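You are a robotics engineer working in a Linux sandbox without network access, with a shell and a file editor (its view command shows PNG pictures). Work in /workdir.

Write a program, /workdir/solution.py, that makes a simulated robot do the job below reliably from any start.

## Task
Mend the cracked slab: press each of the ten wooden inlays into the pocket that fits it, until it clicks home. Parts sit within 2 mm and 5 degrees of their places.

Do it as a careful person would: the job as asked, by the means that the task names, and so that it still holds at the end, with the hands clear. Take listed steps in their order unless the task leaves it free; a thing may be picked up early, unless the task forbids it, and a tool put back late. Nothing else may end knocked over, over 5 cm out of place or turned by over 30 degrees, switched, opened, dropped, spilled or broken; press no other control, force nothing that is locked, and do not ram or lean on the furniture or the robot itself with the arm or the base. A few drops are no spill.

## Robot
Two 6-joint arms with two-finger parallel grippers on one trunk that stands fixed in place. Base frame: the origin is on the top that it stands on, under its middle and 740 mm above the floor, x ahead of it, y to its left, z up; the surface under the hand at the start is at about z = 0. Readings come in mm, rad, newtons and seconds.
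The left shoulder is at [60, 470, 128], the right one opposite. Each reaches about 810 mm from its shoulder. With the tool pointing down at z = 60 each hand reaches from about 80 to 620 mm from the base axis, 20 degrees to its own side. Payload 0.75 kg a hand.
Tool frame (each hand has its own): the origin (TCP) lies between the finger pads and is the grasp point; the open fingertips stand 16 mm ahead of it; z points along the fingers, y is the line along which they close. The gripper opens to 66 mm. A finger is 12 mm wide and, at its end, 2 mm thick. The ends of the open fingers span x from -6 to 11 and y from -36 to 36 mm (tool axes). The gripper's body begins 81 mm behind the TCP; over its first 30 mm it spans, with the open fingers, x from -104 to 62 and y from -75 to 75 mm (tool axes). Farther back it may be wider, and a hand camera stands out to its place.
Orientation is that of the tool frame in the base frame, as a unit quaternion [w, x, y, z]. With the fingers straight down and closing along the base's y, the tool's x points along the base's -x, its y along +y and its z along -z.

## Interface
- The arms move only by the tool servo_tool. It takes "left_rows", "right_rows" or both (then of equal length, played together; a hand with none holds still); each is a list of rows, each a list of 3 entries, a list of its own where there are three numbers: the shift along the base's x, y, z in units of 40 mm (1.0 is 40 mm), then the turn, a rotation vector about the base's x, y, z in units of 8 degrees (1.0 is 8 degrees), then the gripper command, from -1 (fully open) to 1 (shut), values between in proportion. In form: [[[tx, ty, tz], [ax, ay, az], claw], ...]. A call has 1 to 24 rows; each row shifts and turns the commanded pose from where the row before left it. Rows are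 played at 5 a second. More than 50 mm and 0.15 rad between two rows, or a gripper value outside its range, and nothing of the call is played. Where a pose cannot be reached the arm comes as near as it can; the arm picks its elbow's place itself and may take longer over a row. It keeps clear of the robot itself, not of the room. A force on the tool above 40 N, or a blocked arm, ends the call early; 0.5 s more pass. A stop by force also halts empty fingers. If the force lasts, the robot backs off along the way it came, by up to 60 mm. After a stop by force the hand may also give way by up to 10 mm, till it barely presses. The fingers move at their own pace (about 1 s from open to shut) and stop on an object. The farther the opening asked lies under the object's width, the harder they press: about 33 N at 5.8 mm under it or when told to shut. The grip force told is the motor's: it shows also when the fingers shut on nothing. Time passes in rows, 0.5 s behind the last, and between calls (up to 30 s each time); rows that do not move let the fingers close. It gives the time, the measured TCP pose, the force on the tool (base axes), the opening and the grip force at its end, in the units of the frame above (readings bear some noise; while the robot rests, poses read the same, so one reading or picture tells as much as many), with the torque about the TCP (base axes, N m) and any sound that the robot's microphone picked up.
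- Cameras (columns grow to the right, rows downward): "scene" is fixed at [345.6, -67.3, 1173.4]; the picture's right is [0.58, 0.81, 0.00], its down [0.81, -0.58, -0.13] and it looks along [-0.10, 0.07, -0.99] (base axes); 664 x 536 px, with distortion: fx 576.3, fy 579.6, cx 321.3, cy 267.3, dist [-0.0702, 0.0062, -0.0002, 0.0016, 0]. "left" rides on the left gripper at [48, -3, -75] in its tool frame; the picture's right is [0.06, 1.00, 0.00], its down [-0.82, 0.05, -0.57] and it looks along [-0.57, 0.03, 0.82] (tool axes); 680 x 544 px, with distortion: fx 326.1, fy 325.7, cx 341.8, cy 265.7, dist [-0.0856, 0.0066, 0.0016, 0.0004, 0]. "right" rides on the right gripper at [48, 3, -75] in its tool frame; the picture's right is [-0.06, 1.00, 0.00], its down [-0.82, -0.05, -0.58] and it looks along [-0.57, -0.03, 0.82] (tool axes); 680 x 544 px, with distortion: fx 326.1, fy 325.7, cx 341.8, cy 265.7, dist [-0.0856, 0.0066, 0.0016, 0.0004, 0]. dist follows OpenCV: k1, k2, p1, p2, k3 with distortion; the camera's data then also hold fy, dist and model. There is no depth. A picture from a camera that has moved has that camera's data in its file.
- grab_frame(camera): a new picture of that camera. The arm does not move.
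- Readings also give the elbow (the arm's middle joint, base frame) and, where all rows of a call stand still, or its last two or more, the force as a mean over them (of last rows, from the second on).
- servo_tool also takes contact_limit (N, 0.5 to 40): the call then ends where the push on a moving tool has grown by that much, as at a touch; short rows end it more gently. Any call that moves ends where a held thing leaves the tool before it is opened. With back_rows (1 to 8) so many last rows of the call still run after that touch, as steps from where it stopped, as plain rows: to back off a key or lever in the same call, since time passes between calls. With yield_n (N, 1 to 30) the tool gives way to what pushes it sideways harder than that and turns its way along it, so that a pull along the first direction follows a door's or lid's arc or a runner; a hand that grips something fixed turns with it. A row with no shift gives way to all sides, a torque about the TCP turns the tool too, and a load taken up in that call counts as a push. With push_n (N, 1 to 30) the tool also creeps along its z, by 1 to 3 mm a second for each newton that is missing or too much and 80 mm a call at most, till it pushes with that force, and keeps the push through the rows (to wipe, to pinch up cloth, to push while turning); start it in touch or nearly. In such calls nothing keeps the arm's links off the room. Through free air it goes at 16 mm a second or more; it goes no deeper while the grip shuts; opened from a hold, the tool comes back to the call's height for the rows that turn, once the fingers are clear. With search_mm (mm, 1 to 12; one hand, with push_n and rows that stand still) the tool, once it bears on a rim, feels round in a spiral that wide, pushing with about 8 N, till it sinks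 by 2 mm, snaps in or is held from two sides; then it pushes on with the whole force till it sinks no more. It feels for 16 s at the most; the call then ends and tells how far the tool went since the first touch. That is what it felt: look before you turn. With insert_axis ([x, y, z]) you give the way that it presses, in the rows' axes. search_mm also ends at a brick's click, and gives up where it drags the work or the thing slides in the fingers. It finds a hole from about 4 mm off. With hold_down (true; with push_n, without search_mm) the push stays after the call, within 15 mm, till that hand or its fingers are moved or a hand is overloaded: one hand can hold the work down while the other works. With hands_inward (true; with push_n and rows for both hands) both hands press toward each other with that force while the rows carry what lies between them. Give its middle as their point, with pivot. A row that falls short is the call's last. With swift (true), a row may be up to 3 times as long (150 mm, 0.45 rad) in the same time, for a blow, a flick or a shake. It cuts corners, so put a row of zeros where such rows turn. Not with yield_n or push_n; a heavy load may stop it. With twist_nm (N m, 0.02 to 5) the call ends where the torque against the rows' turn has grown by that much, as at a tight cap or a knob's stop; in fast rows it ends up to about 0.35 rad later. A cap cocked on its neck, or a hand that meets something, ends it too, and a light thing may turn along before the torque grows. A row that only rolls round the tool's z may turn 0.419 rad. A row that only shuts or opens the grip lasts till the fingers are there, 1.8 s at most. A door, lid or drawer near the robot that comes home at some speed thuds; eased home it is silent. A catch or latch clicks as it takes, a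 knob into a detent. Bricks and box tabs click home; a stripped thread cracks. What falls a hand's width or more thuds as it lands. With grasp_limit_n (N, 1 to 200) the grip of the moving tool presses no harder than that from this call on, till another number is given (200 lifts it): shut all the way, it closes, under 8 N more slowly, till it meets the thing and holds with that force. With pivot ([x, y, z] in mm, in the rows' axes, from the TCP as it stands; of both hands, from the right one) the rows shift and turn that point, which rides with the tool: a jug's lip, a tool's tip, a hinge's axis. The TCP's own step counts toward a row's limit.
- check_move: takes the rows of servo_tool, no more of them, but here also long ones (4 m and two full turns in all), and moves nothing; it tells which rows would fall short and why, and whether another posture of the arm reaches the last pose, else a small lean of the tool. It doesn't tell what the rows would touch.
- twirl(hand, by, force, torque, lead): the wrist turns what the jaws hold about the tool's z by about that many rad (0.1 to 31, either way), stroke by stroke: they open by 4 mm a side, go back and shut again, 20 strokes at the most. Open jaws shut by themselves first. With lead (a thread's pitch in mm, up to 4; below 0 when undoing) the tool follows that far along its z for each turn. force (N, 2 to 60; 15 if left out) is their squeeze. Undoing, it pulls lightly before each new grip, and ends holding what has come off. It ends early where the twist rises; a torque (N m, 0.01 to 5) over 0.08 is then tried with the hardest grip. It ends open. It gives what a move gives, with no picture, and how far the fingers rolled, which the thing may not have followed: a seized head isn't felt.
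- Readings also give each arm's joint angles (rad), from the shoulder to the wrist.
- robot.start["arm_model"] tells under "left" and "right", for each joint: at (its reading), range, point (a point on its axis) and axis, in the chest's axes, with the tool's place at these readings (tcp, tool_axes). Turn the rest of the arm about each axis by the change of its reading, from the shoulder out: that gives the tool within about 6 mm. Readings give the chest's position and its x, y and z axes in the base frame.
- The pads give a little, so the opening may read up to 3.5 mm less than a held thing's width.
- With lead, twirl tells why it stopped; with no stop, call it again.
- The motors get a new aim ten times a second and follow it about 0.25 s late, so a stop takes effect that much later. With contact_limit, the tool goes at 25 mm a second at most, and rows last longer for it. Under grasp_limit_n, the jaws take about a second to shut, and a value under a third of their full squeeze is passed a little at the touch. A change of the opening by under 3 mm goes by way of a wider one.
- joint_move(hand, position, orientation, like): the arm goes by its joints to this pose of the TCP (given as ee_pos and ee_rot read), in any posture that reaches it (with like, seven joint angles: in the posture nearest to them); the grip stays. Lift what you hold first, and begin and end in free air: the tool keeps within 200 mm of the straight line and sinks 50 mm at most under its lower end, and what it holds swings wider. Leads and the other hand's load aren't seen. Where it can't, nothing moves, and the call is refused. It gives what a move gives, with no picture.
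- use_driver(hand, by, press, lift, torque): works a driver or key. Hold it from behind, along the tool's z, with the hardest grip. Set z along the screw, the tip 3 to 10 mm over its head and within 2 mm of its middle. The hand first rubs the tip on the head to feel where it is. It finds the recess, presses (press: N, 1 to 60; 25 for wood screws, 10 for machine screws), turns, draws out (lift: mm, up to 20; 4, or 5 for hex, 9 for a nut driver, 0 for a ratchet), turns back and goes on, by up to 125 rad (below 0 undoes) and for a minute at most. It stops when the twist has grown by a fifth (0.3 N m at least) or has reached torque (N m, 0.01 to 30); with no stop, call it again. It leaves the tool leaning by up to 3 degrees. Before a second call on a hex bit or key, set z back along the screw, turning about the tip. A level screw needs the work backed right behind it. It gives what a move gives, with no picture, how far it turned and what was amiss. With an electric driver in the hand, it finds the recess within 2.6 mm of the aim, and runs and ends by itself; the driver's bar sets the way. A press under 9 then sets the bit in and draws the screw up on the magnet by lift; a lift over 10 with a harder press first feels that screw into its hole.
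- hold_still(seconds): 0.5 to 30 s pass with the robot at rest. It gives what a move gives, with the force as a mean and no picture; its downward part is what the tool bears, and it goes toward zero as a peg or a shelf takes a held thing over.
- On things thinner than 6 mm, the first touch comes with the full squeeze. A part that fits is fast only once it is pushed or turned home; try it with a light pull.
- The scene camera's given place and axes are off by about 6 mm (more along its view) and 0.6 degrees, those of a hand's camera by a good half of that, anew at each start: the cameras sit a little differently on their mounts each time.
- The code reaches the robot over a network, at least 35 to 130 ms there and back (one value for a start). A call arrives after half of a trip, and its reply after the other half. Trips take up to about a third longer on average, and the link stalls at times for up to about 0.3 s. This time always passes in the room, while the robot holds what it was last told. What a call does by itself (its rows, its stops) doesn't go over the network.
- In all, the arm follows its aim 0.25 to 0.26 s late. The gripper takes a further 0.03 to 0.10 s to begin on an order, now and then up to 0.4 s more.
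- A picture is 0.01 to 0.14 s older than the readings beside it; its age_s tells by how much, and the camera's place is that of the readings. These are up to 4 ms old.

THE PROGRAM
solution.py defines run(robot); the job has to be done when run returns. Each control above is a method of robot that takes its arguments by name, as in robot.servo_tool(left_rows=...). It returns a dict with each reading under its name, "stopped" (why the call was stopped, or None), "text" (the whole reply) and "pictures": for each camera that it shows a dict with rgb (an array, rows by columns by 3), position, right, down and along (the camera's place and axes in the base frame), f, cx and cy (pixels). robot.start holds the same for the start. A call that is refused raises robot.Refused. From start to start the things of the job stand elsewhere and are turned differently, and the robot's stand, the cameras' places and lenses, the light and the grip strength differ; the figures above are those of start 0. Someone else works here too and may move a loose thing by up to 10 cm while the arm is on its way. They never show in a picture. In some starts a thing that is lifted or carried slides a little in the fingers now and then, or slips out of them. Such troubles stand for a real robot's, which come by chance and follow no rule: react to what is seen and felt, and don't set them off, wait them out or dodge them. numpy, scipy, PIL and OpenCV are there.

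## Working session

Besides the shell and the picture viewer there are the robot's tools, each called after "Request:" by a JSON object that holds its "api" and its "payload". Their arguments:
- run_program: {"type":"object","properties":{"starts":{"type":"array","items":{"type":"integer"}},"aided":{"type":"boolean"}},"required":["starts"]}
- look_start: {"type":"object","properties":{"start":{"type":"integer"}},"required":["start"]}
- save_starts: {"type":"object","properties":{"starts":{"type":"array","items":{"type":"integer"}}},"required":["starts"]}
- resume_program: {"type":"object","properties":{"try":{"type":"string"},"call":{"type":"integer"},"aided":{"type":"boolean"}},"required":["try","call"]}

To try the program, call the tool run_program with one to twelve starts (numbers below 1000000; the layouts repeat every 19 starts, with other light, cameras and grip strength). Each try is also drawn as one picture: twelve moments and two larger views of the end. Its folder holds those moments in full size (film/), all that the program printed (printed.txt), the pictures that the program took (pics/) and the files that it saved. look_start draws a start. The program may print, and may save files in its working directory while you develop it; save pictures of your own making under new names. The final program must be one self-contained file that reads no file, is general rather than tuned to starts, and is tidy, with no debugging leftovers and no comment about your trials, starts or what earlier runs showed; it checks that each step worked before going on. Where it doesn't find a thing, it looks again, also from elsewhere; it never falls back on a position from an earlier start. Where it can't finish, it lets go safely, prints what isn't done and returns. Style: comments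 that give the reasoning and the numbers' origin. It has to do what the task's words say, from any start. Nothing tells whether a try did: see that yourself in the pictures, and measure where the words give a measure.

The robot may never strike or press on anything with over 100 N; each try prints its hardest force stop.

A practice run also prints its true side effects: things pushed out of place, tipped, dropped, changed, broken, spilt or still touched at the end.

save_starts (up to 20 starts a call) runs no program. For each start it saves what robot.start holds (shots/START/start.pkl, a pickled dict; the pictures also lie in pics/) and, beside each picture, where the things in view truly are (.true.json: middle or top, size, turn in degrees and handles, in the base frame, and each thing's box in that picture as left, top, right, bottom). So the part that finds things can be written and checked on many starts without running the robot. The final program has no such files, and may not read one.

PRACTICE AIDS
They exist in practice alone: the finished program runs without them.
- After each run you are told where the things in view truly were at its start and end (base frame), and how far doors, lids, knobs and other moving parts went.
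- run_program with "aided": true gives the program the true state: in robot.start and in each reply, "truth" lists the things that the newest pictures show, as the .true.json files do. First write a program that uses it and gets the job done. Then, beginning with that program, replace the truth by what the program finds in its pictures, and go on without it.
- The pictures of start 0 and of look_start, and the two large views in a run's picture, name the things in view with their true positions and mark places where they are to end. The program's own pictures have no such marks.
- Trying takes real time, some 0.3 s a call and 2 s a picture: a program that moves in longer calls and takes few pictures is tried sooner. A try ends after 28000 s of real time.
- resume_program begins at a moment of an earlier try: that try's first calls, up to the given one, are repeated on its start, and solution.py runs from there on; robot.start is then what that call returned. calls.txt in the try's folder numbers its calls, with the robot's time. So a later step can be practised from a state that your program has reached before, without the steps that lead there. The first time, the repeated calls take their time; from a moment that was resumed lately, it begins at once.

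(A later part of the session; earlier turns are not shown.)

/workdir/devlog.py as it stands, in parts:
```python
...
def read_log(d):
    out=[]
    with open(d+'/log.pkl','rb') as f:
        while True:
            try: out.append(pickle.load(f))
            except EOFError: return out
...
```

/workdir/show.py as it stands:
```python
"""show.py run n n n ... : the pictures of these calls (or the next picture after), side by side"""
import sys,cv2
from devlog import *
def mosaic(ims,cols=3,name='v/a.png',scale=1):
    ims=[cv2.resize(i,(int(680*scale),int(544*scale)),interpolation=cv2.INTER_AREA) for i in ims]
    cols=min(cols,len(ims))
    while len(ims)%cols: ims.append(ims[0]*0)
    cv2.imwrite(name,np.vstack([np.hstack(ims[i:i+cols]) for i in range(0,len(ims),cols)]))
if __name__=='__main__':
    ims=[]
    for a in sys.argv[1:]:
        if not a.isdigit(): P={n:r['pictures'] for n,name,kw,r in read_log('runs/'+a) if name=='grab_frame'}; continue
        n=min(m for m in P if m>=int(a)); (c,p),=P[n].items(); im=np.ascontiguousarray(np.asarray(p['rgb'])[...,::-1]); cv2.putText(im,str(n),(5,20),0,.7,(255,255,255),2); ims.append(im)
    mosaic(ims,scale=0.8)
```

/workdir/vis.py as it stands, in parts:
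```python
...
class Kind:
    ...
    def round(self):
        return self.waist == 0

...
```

View /workdir/v/a.png

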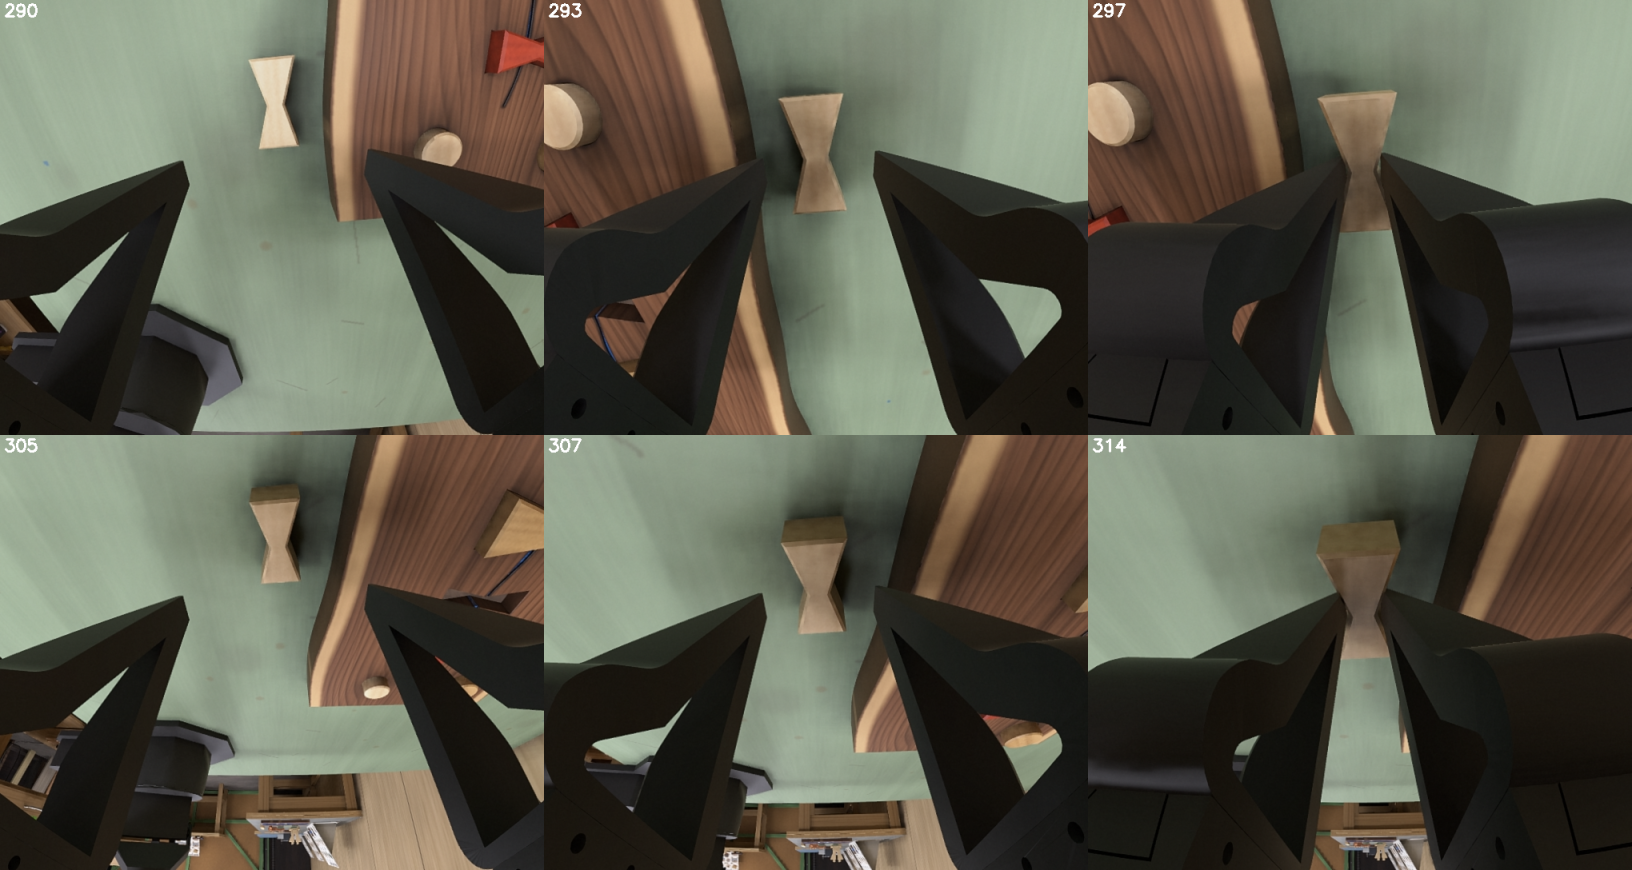

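```bash
cd /workdir && cat > solution.py <<'E'
import json
def run(robot):
    for t in robot.start.get('truth',[]): print(json.dumps(t))
    r=robot.grab_frame(camera='scene')
    for t in r.get('truth',[]): print(json.dumps(t))
E
python - <<'E'
from devlog import *
import cv2
P={n:r['pictures'] for n,name,kw,r in read_log('runs/020_start106') if name=='grab_frame'}
ims=[]
for n,(x,y) in ((290,(342,130)),(293,(340,190)),(297,(340,190)),(305,(342,130)),(307,(340,180)),(314,(340,190))):
    (c,p),=P[n].items(); im=np.asarray(p['rgb'])[y-90:y+90,x-55:x+55,::-1].astype('f4')
    im=(im-im.mean((0,1)))*1.8+120
    ims.append(cv2.resize(im.clip(0,255).astype('u1'),None,fx=3,fy=3,interpolation=cv2.INTER_CUBIC))
cv2.imwrite('v/a.png',np.hstack(ims))
E
cat shots/106/pics/000_scene.true.json | head -c 900
```

```text
{"time_s": 0.0, "things": [{"name": "butterfly inlay", "centre": [495.0, -445.0, 11.0], "size": [31.0, 88.0, 22.0], "yaw": -52.0, "tilt": 0, "foot_top_z": [0.0, 22.0], "box": [213, 103, 246, 132]}, {"name": "butterfly inlay", "centre": [152.0, 184.0, 11.0], "size": [27.0, 64.0, 22.0], "yaw": 65.0, "tilt": 0, "foot_top_z": [0.0, 22.0], "box": [333, 332, 358, 351]}, {"name": "butterfly inlay", "centre": [539.0, 408.0, 11.0], "size": [23.0, 80.0, 22.0], "yaw": -46.0, "tilt": 0, "foot_top_z": [0.0, 22.0], "box": [187, 407, 217, 435]}, {"name": "butterfly inlay", "centre": [241.0, -196.0, 11.0], "size": [24.0, 48.0, 22.0], "yaw": -2.0, "tilt": 0, "foot_top_z": [0.0, 22.0], "box": [311, 195, 320, 213]}, {"name": "butterfly inlay", "centre": [154.0, 315.0, 11.0], "size": [30.0, 72.0, 22.0], "yaw": -129.0, "tilt": 0, "foot_top_z": [0.0, 22.0], "box": [330, 377, 357, 403]}, {"name": "butterfly in
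```

View /workdir/v/a.png

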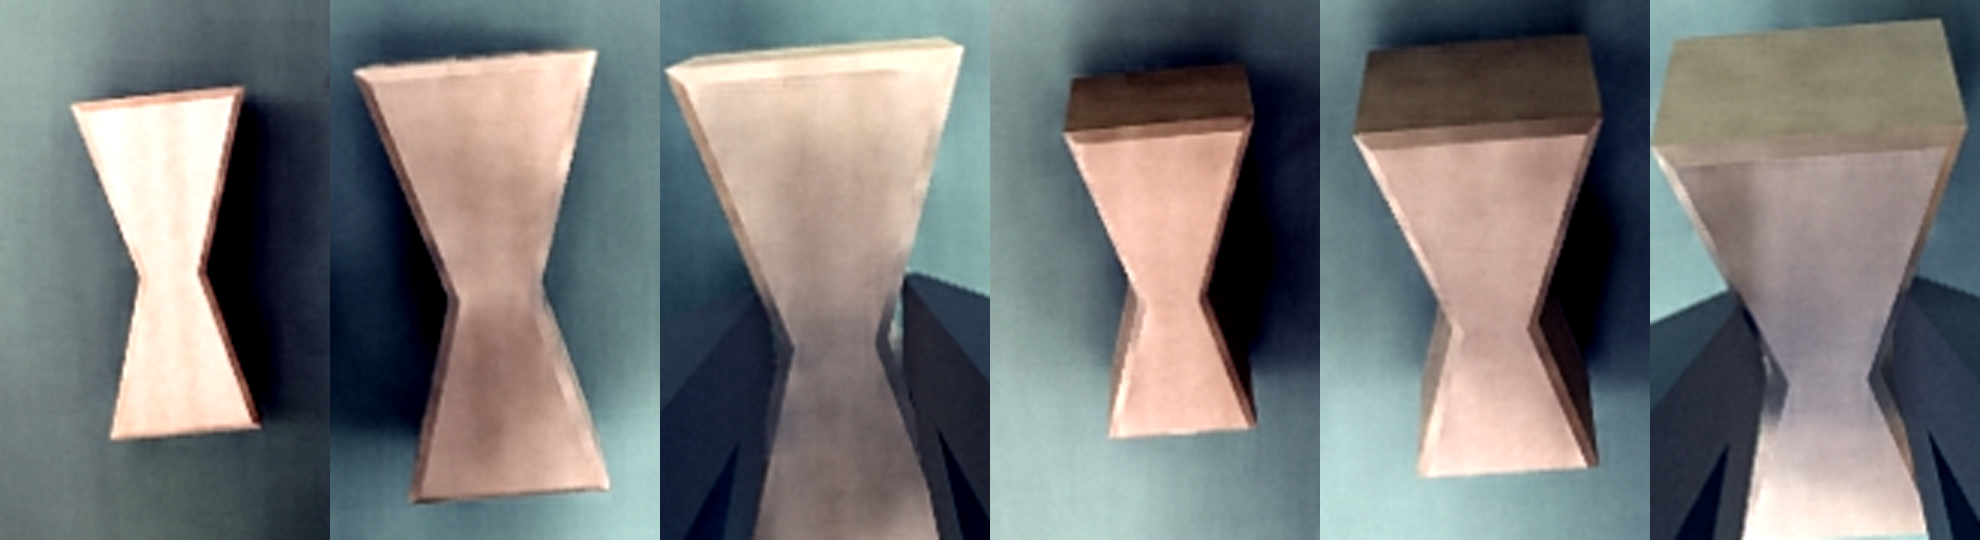

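Request:
{"api": "resume_program", "payload": {"try": "020_start106", "call": 305, "aided": true}}

```text
start 106: the program ran to its end; ended at 480 s after 1 calls; force stops 0; side effects: none; picture: runs/021_start106/film.png
truly, at the start (base frame, mm): butterfly inlay middle [495.0, -445.0, 11.0], turned -52.0 degrees; butterfly inlay middle [152.0, 184.0, 11.0], turned 65.0 degrees; butterfly inlay middle [539.0, 408.0, 11.0], turned -46.0 degrees; butterfly inlay middle [241.0, -196.0, 11.0], turned -2.0 degrees; butterfly inlay middle [154.0, 315.0, 11.0], turned -129.0 degrees; butterfly inlay middle [641.0, -142.0, 11.0], turned -137.0 degrees; butterfly inlay middle [274.0, 270.0, 11.0], turned 69.0 degrees; round inlay middle [441.0, 363.0, 11.0], turned -25.0 degrees; round inlay middle [183.0, -224.0, 11.0], turned 90.0 degrees; round inlay middle [385.0, -578.0, 11.0], turned 82.0 degrees; cracked slab middle [368.0, -50.0, 15.0], turned -90.0 degrees
truly, at the end (base frame, mm): butterfly inlay middle [373.0, 135.0, 29.0], turned 90.0 degrees; butterfly inlay middle [357.0, 80.0, 29.0], turned -90.0 degrees; butterfly inlay middle [364.0, 26.0, 29.0], turned 90.0 degrees; butterfly inlay middle [241.0, -98.0, 11.0], turned 4.0 degrees; butterfly inlay middle [380.0, -78.0, 29.0], turned 90.0 degrees; butterfly inlay middle [641.0, -142.0, 11.0], turned -137.0 degrees; butterfly inlay middle [370.0, -178.0, 29.0], turned -90.0 degrees; round inlay middle [409.0, -232.0, 29.0], turned -53.0 degrees; round inlay middle [327.0, -226.0, 29.0], turned 94.0 degrees; round inlay middle [432.0, -28.0, 29.0], turned -38.0 degrees; cracked slab middle [368.0, -50.0, 15.0], turned -90.0 degrees
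"butterfly inlay", "centre": [380.0, -78.0, 29.0], "size": [30.0, 72.0, 22.0], "yaw": 90.0, "tilt": 0, "foot_top_z": [18.0, 40.0]}
{"name": "butterfly inlay", "centre": [641.0, -142.0, 11.0], "size": [20.0, 56.0, 22.0], "yaw": -137.0, "tilt": 0, "foot_top_z": [0.0, 22.0]}
{"name": "butterfly inlay", "centre": [370.0, -178.0, 29.0], "size": [19.0, 40.0, 22.0], "yaw": -90.0, "tilt": 0, "foot_top_z": [18.0, 40.0]}
{"name": "round inlay", "centre": [409.0, -232.0, 29.0], "size": [30.0, 30.0, 22.0], "yaw": -53.0, "tilt": 0, "foot_top_z": [18.0, 40.0]}
{"name": "round inlay", "centre": [327.0, -226.0, 29.0], "size": [22.0, 22.0, 22.0], "yaw": 94.0, "tilt": 0, "foot_top_z": [18.0, 40.0]}
{"name": "round inlay", "centre": [432.0, -28.0, 29.0], "size": [16.0, 16.0, 22.0], "yaw": -38.0, "tilt": 0, "foot_top_z": [18.0, 40.0]}
{"name": "cracked slab", "centre": [368.0, -50.0, 15.0], "size": [440.0, 196.0, 30.0], "yaw": -90.0, "tilt": 0, "foot_top_z": [0.0, 30.0]}
{"name": "butterfly inlay", "centre": [373.0, 135.0, 29.0], "size": [31.0, 88.0, 22.0], "yaw": 90.0, "tilt": 0, "foot_top_z": [18.0, 40.0]}
{"name": "butterfly inlay", "centre": [357.0, 80.0, 29.0], "size": [27.0, 64.0, 22.0], "yaw": -90.0, "tilt": 0, "foot_top_z": [18.0, 40.0]}
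{"name": "butterfly inlay", "centre": [364.0, 26.0, 29.0], "size": [23.0, 80.0, 22.0], "yaw": 90.0, "tilt": 0, "foot_top_z": [18.0, 40.0]}
{"name": "butterfly inlay", "centre": [241.0, -98.0, 11.0], "size": [24.0, 48.0, 22.0], "yaw": 4.0, "tilt": 180, "foot_top_z": [0.0, 22.0]}
{"name": "butterfly inlay", "centre": [380.0, -78.0, 29.0], "size": [30.0, 72.0, 22.0], "yaw": 90.0, "tilt": 0, "foot_top_z": [18.0, 40.0]}
{"name": "butterfly inlay", "centre": [641.0, -142.0, 11.0], "size": [20.0, 56.0, 22.0], "yaw": -137.0, "tilt": 0, "foot_top_z": [0.0, 22.0]}
{"name": "butterfly inlay", "centre": [370.0, -178.0, 29.0], "size": [19.0, 40.0, 22.0], "yaw": -90.0, "tilt": 0, "foot_top_z": [18.0, 40.0]}
{"name": "round inlay", "centre": [409.0, -232.0, 29.0], "size": [30.0, 30.0, 22.0], "yaw": -53.0, "tilt": 0, "foot_top_z": [18.0, 40.0]}
{"name": "round inlay", "centre": [327.0, -226.0, 29.0], "size": [22.0, 22.0, 22.0], "yaw": 94.0, "tilt": 0, "foot_top_z": [18.0, 40.0]}
{"name": "round inlay", "centre": [432.0, -28.0, 29.0], "size": [16.0, 16.0, 22.0], "yaw": -38.0, "tilt": 0, "foot_top_z": [18.0, 40.0]}
{"name": "cracked slab", "centre": [368.0, -50.0, 15.0], "size": [440.0, 196.0, 30.0], "yaw": -90.0, "tilt": 0, "foot_top_z": [0.0, 30.0]}
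```

```bash
cd /workdir && grep -n grab runs/020_start109/calls.txt | tail -7; python show.py 020_start109 332 334 345 355 368 && python - <<'E'
from devlog import *
for n,name,kw,r in read_log('runs/020_start109'):
    if 335<=n<=367 and name=='servo_tool': print(n,len(kw['left_rows']),np.round(np.sum([x[0] for x in kw['left_rows']],0)*40,1),{k:v for k,v in kw.items() if k in('push_n','search_mm')},r['left_ee_pos'],r['left_wrist_force'],r['left_gripper_width'])
E
```

```text
327:327 512.1 s grab_frame
331:331 516.2 s grab_frame
334:334 526.7 s grab_frame
336:336 528.5 s grab_frame
351:351 570.3 s grab_frame
363:363 586.6 s grab_frame
377:377 604.7 s grab_frame
335 4 [  1.6  -0.3 -25.1] {} [427.1, 66.2, 58.1] [-5.5, 6.8, 0.6] 14.6
337 2 [ 0.7 -2.9 12.4] {} [427.4, 63.9, 61.7] [-2.6, 2.2, -2.8] 14.6
338 2 [-0.1 -0.2  1.9] {} [428.1, 64.5, 62.2] [-0.2, 0.1, -2.1] 14.6
339 2 [-0.2 -0.3  1.7] {} [428.7, 64.2, 62.9] [2.9, -3.7, -1.5] 14.6
340 5 [ -0.2   0.6 -10. ] {} [430.1, 63.1, 59.2] [7.0, -7.0, 2.5] 14.6
341 2 [0. 0. 0.] {'push_n': 12, 'search_mm': 4} [427.2, 64.9, 54.6] [-1.1, 3.1, 7.3] 14.6
342 6 [0. 0. 0.] {'push_n': 12} [426.8, 64.7, 54.3] [-1.8, 1.9, 14.1] 14.6
343 6 [0. 0. 0.] {'push_n': 12} [426.8, 64.7, 54.4] [-1.6, 3.0, 12.8] 14.6
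344 6 [0. 0. 0.] {'push_n': 20} [428.6, 63.3, 52.3] [-0.4, 2.3, 19.4] 14.6
345 3 [0. 0. 0.] {'push_n': 2} [427.5, 64.1, 52.7] [-1.1, 3.4, 6.0] 14.6
346 1 [0. 0. 0.] {} [422.8, 64.2, 46.0] [0.8, -0.3, 2.9] 32.5
347 4 [-0.2 -1.1 37.4] {} [419.4, 67.1, 64.6] [1.0, 0.4, -3.9] 32.5
348 3 [ 0.3 -1.3 11.1] {} [420.4, 65.6, 76.0] [0.0, 0.1, -3.5] 32.5
349 24 [ 7.4  0.4 -0.2] {} [424.6, 60.5, 89.0] [-7.4, 8.7, -1.9] 65.5
350 16 [5.  0.1 6.6] {} [428.7, 60.2, 94.1] [-3.7, 4.6, -0.3] 65.5
352 6 [  2.9   5.1 -28. ] {} [433.4, 64.4, 58.6] [8.1, -9.8, 0.3] 1.7
353 2 [-1.5 -0.6 -1.4] {} [431.6, 65.7, 58.8] [1.6, -0.9, 0.7] 1.6
354 2 [ 0.5 -0.9 -0.7] {} [432.4, 65.1, 58.8] [1.8, -2.1, 0.1] 1.8
355 5 [ -2.5   1.4 -18.2] {} [433.3, 62.3, 55.5] [6.5, -7.9, 8.5] 1.3
356 6 [0. 0. 0.] {'push_n': 12} [433.8, 58.3, 51.1] [5.6, -6.4, 7.1] 0.7
357 6 [0. 0. 0.] {'push_n': 20} [434.3, 52.8, 44.3] [4.5, -7.8, 16.8] 0.7
358 6 [0. 0. 0.] {'push_n': 30} [435.1, 52.0, 44.3] [2.5, -3.6, 32.6] 2.1
359 3 [0. 0. 0.] {'push_n': 2} [433.2, 55.4, 45.0] [0.6, -1.6, 9.3] 0.3
360 4 [ 1.1 -1.  37.7] {} [428.5, 63.4, 54.3] [-1.0, -0.2, -0.2] 1.6
361 3 [ 4.6 -8.1 13.7] {} [434.1, 57.8, 64.0] [5.1, -5.6, -0.7] 1.8
362 2 [ 2.  12.5 27.2] {} [437.0, 71.1, 93.7] [-2.9, 3.4, -3.0] 66.0
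364 5 [ -9.3  -0.5 -31.8] {} [430.8, 71.3, 61.3] [7.4, -9.5, -0.5] 1.6
365 2 [-0.3 -1.   1.9] {} [429.7, 70.5, 62.8] [9.0, -9.3, -0.3] 1.6
366 2 [-0.7 -0.1 -2.4] {} [427.9, 69.9, 62.3] [5.5, -5.1, 0.1] 1.6
367 2 [ 0.6 -0.4 -0.1] {} [427.9, 69.8, 62.4] [0.7, -0.8, -1.2] 1.6
```

View /workdir/v/a.png

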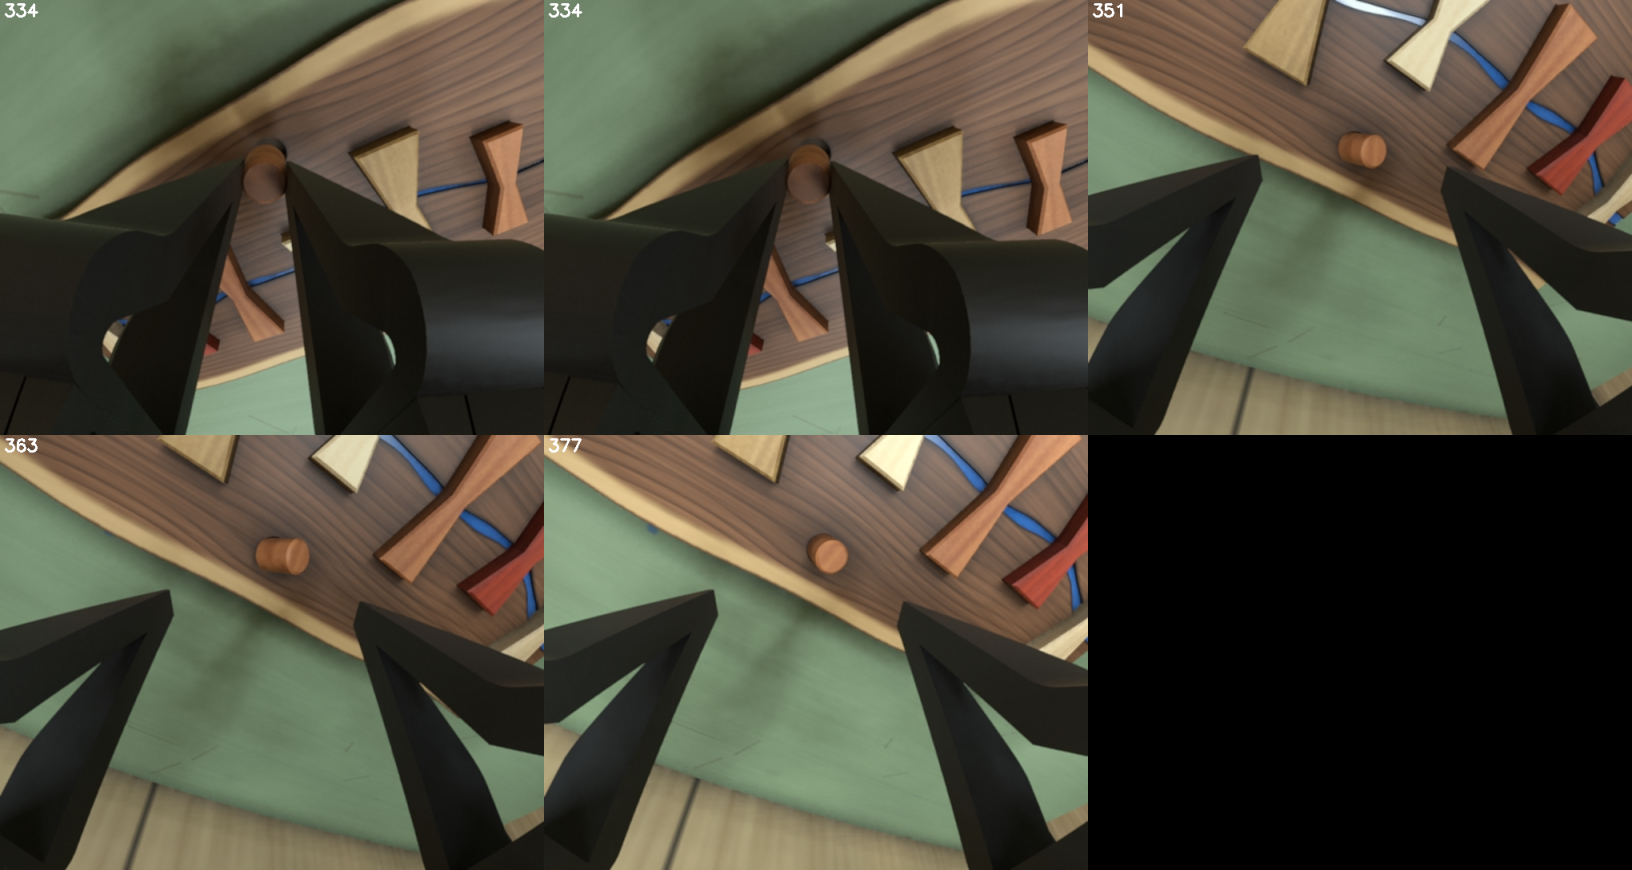

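```bash
cd /workdir && python - <<'E'
from devlog import *
import glob
for d in sorted(glob.glob('runs/020*')):
    L=[x for x in read_log(d) if x[1]=='servo_tool']; out=[]
    for (a,b,c) in zip(L,L[1:],L[2:]):
        if b[2].get('push_n')==2:
            h='left' if 'left_rows' in b[2] else 'right'
            if h+'_rows' in c[2] and len(c[2][h+'_rows'])==1:
                dd=np.subtract(c[3][h+'_ee_pos'],b[3][h+'_ee_pos'])
                out.append('%s%.0f:%.1f,%.1f'%('s' if a[2].get('search_mm') else 'p' if a[2].get('push_n') else 'g',b[3][h+'_wrist_force'][2],np.hypot(*dd[:2]),dd[2]))
    print(d[-3:],*out)
E
grep -h "  down" runs/020*/printed.txt | awk '{print}' | sed 's/[][]/ /g' | awk '{printf "%s ", $4}'; echo; grep -h "searched" runs/020*/printed.txt | cut -c1-60
```

```text
102 p2:0.4,0.0 p2:2.3,-1.0 p1:1.2,0.2 s6:0.3,0.0 p2:1.2,-0.1 s4:0.8,0.2 p2:1.8,-1.6 p-0:0.7,-0.1 p-1:1.6,-0.1 s5:1.0,-0.1
104 p0:2.8,0.2 p-2:3.9,-0.3 p-1:1.6,0.1 p2:1.3,0.3 p-1:2.2,-0.8 s7:0.9,0.1 p3:0.6,-0.3 p-0:3.0,-0.9 p-0:1.1,-0.1 s5:1.3,-0.3
106 p1:1.4,0.0 s5:1.9,-1.2 p0:3.3,-1.8 s8:0.3,-0.2 s8:2.0,-0.1 s6:1.2,-0.1 p-4:2.7,-0.6 s6:1.6,0.0 p2:0.6,-0.9 p4:4.5,-0.8 p-1:1.9,0.0
107 p-2:2.8,-0.2 s5:1.1,0.0 p-1:2.3,-0.8 p1:0.7,-1.1 s5:0.0,0.0 s9:0.9,0.1 s7:1.9,-0.3 s5:1.4,-0.4 p-2:2.5,0.0 p1:1.4,-0.4
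109 p-1:3.7,-1.0 p1:0.6,0.1 p-1:0.0,0.0 s6:1.5,-0.3 p3:0.6,-3.7 p-0:0.8,-0.1 s7:1.9,-0.2 p2:1.8,-0.7 s5:0.7,0.0 p6:4.7,-6.7
118 s6:2.1,0.1 p1:3.3,-1.3 s8:1.7,-0.1 s4:1.4,-0.1 s9:1.1,0.0 s4:0.6,-0.1 p1:1.6,0.0 p-1:2.2,-0.1 s6:1.5,0.2 s5:1.2,0.0
-2.1 -7. -0.6 -4.2 -7.6 -0.9 -6.7 -6.8 -7.7 -2.7 -7.9 -7.9 -8.8 -3.3 -7.5 -2.8 -9.2 -6.9 -6.5 -0.6 -6.7 -2.8 -7.2 -4.9 -1.7 -4.7 -5.9 0.5 -1.5 -4.5 -6.6 -8. -0.4 -5.1 -7.2 -3.2 -3.3 -1. -1.4 -8.9 -6.1 -6.9 -6.3 -2. -1. -1.3 -0.3 -0.9 -5.4 -1.2 -2.2 -4.8 -6.2 -2.4 -0.6 -2.6 -1.9 -8.6 -7.6 -2.9 -0.7 
  searched [ 1.1  1.  -8.3  0.5  0.4 -0.5]
  searched [  0.9   0.2 -12.5   1.3  -0.9  -0. ]
  searched [ -1.6   0.1 -12.8  -0.1  -0.2  -0.3]
  searched [ -0.2  -0.5 -12.2  -1.2   1.8  -0. ]
  searched [ -0.2   0.2 -11.9  -0.   -0.4   0.7]
  searched [  2.9   1.  -16.7  -1.5   0.8   1. ]
  searched [  0.1   1.3 -12.6   1.2   0.3  -0. ]
  searched [ -0.5   1.3 -11.4   0.7   0.2  -0.1]
  searched [ -0.9   1.  -11.4   0.3   0.7  -0.2]
  searched [ -0.6   0.8 -12.2   0.9   0.6  -0.2]
  searched [  0.4   0.3 -12.2   0.4  -0.6   0. ]
  searched [ -1.6   0.7 -12.3  -0.3   0.3  -0. ]
  searched [  0.6   0.1 -11.8  -1.6  -1.3  -0.2]
  searched [  0.3   0.7 -12.    0.6  -0.    0.2]
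  searched [  5.8   6.2 -12.   -2.1   2.1   0.3]
  searched [  1.1  -0.9 -13.9  -1.1   0.6  -0.6]
  searched [ -0.5  -0.6 -12.   -0.2   0.1   0.1]
  searched [ -1.1  -0.2 -11.8  -0.    1.   -0.3]
  searched [ -1.6  -0.3 -12.1  -0.8   0.6   0.3]
  searched [  0.4  -0.3 -12.   -0.9  -0.7  -0. ]
  searched [  0.5   0.3 -11.5  -0.1  -1.2   0.2]
  searched [ -0.3  -0.1 -11.8   0.2  -0.2   0.3]
  searched [ 2.4 -1.9 -8.5 -0.3  0.4  0.5]
  searched [ -0.7   0.2 -10.2   0.5  -1.4  -0.3]
  searched [  1.    0.  -12.    0.1  -0.4   0.1]
  searched [  0.1   0.1 -11.4  -0.2  -0.1   0. ]
  searched [-0.2  0.1 -7.2  0.2  3.1  0.2]
  searched [  0.1  -0.  -12.1  -0.6   0.    0.2]
  searched [  2.3   0.3 -13.7   0.1  -0.3   0.1]
  searched [  0.2   0.6 -12.3  -1.3   1.1  -0. ]
  searched [  1.    0.  -12.1  -0.   -1.   -0.1]
  searched [  0.2   0.3 -12.7   0.   -0.1  -0.1]
  searched [ -0.3   1.2 -12.1   0.5   0.5  -0.3]
  searched [ -1.5  -1.5 -12.3  -2.4   2.4   0.1]
```

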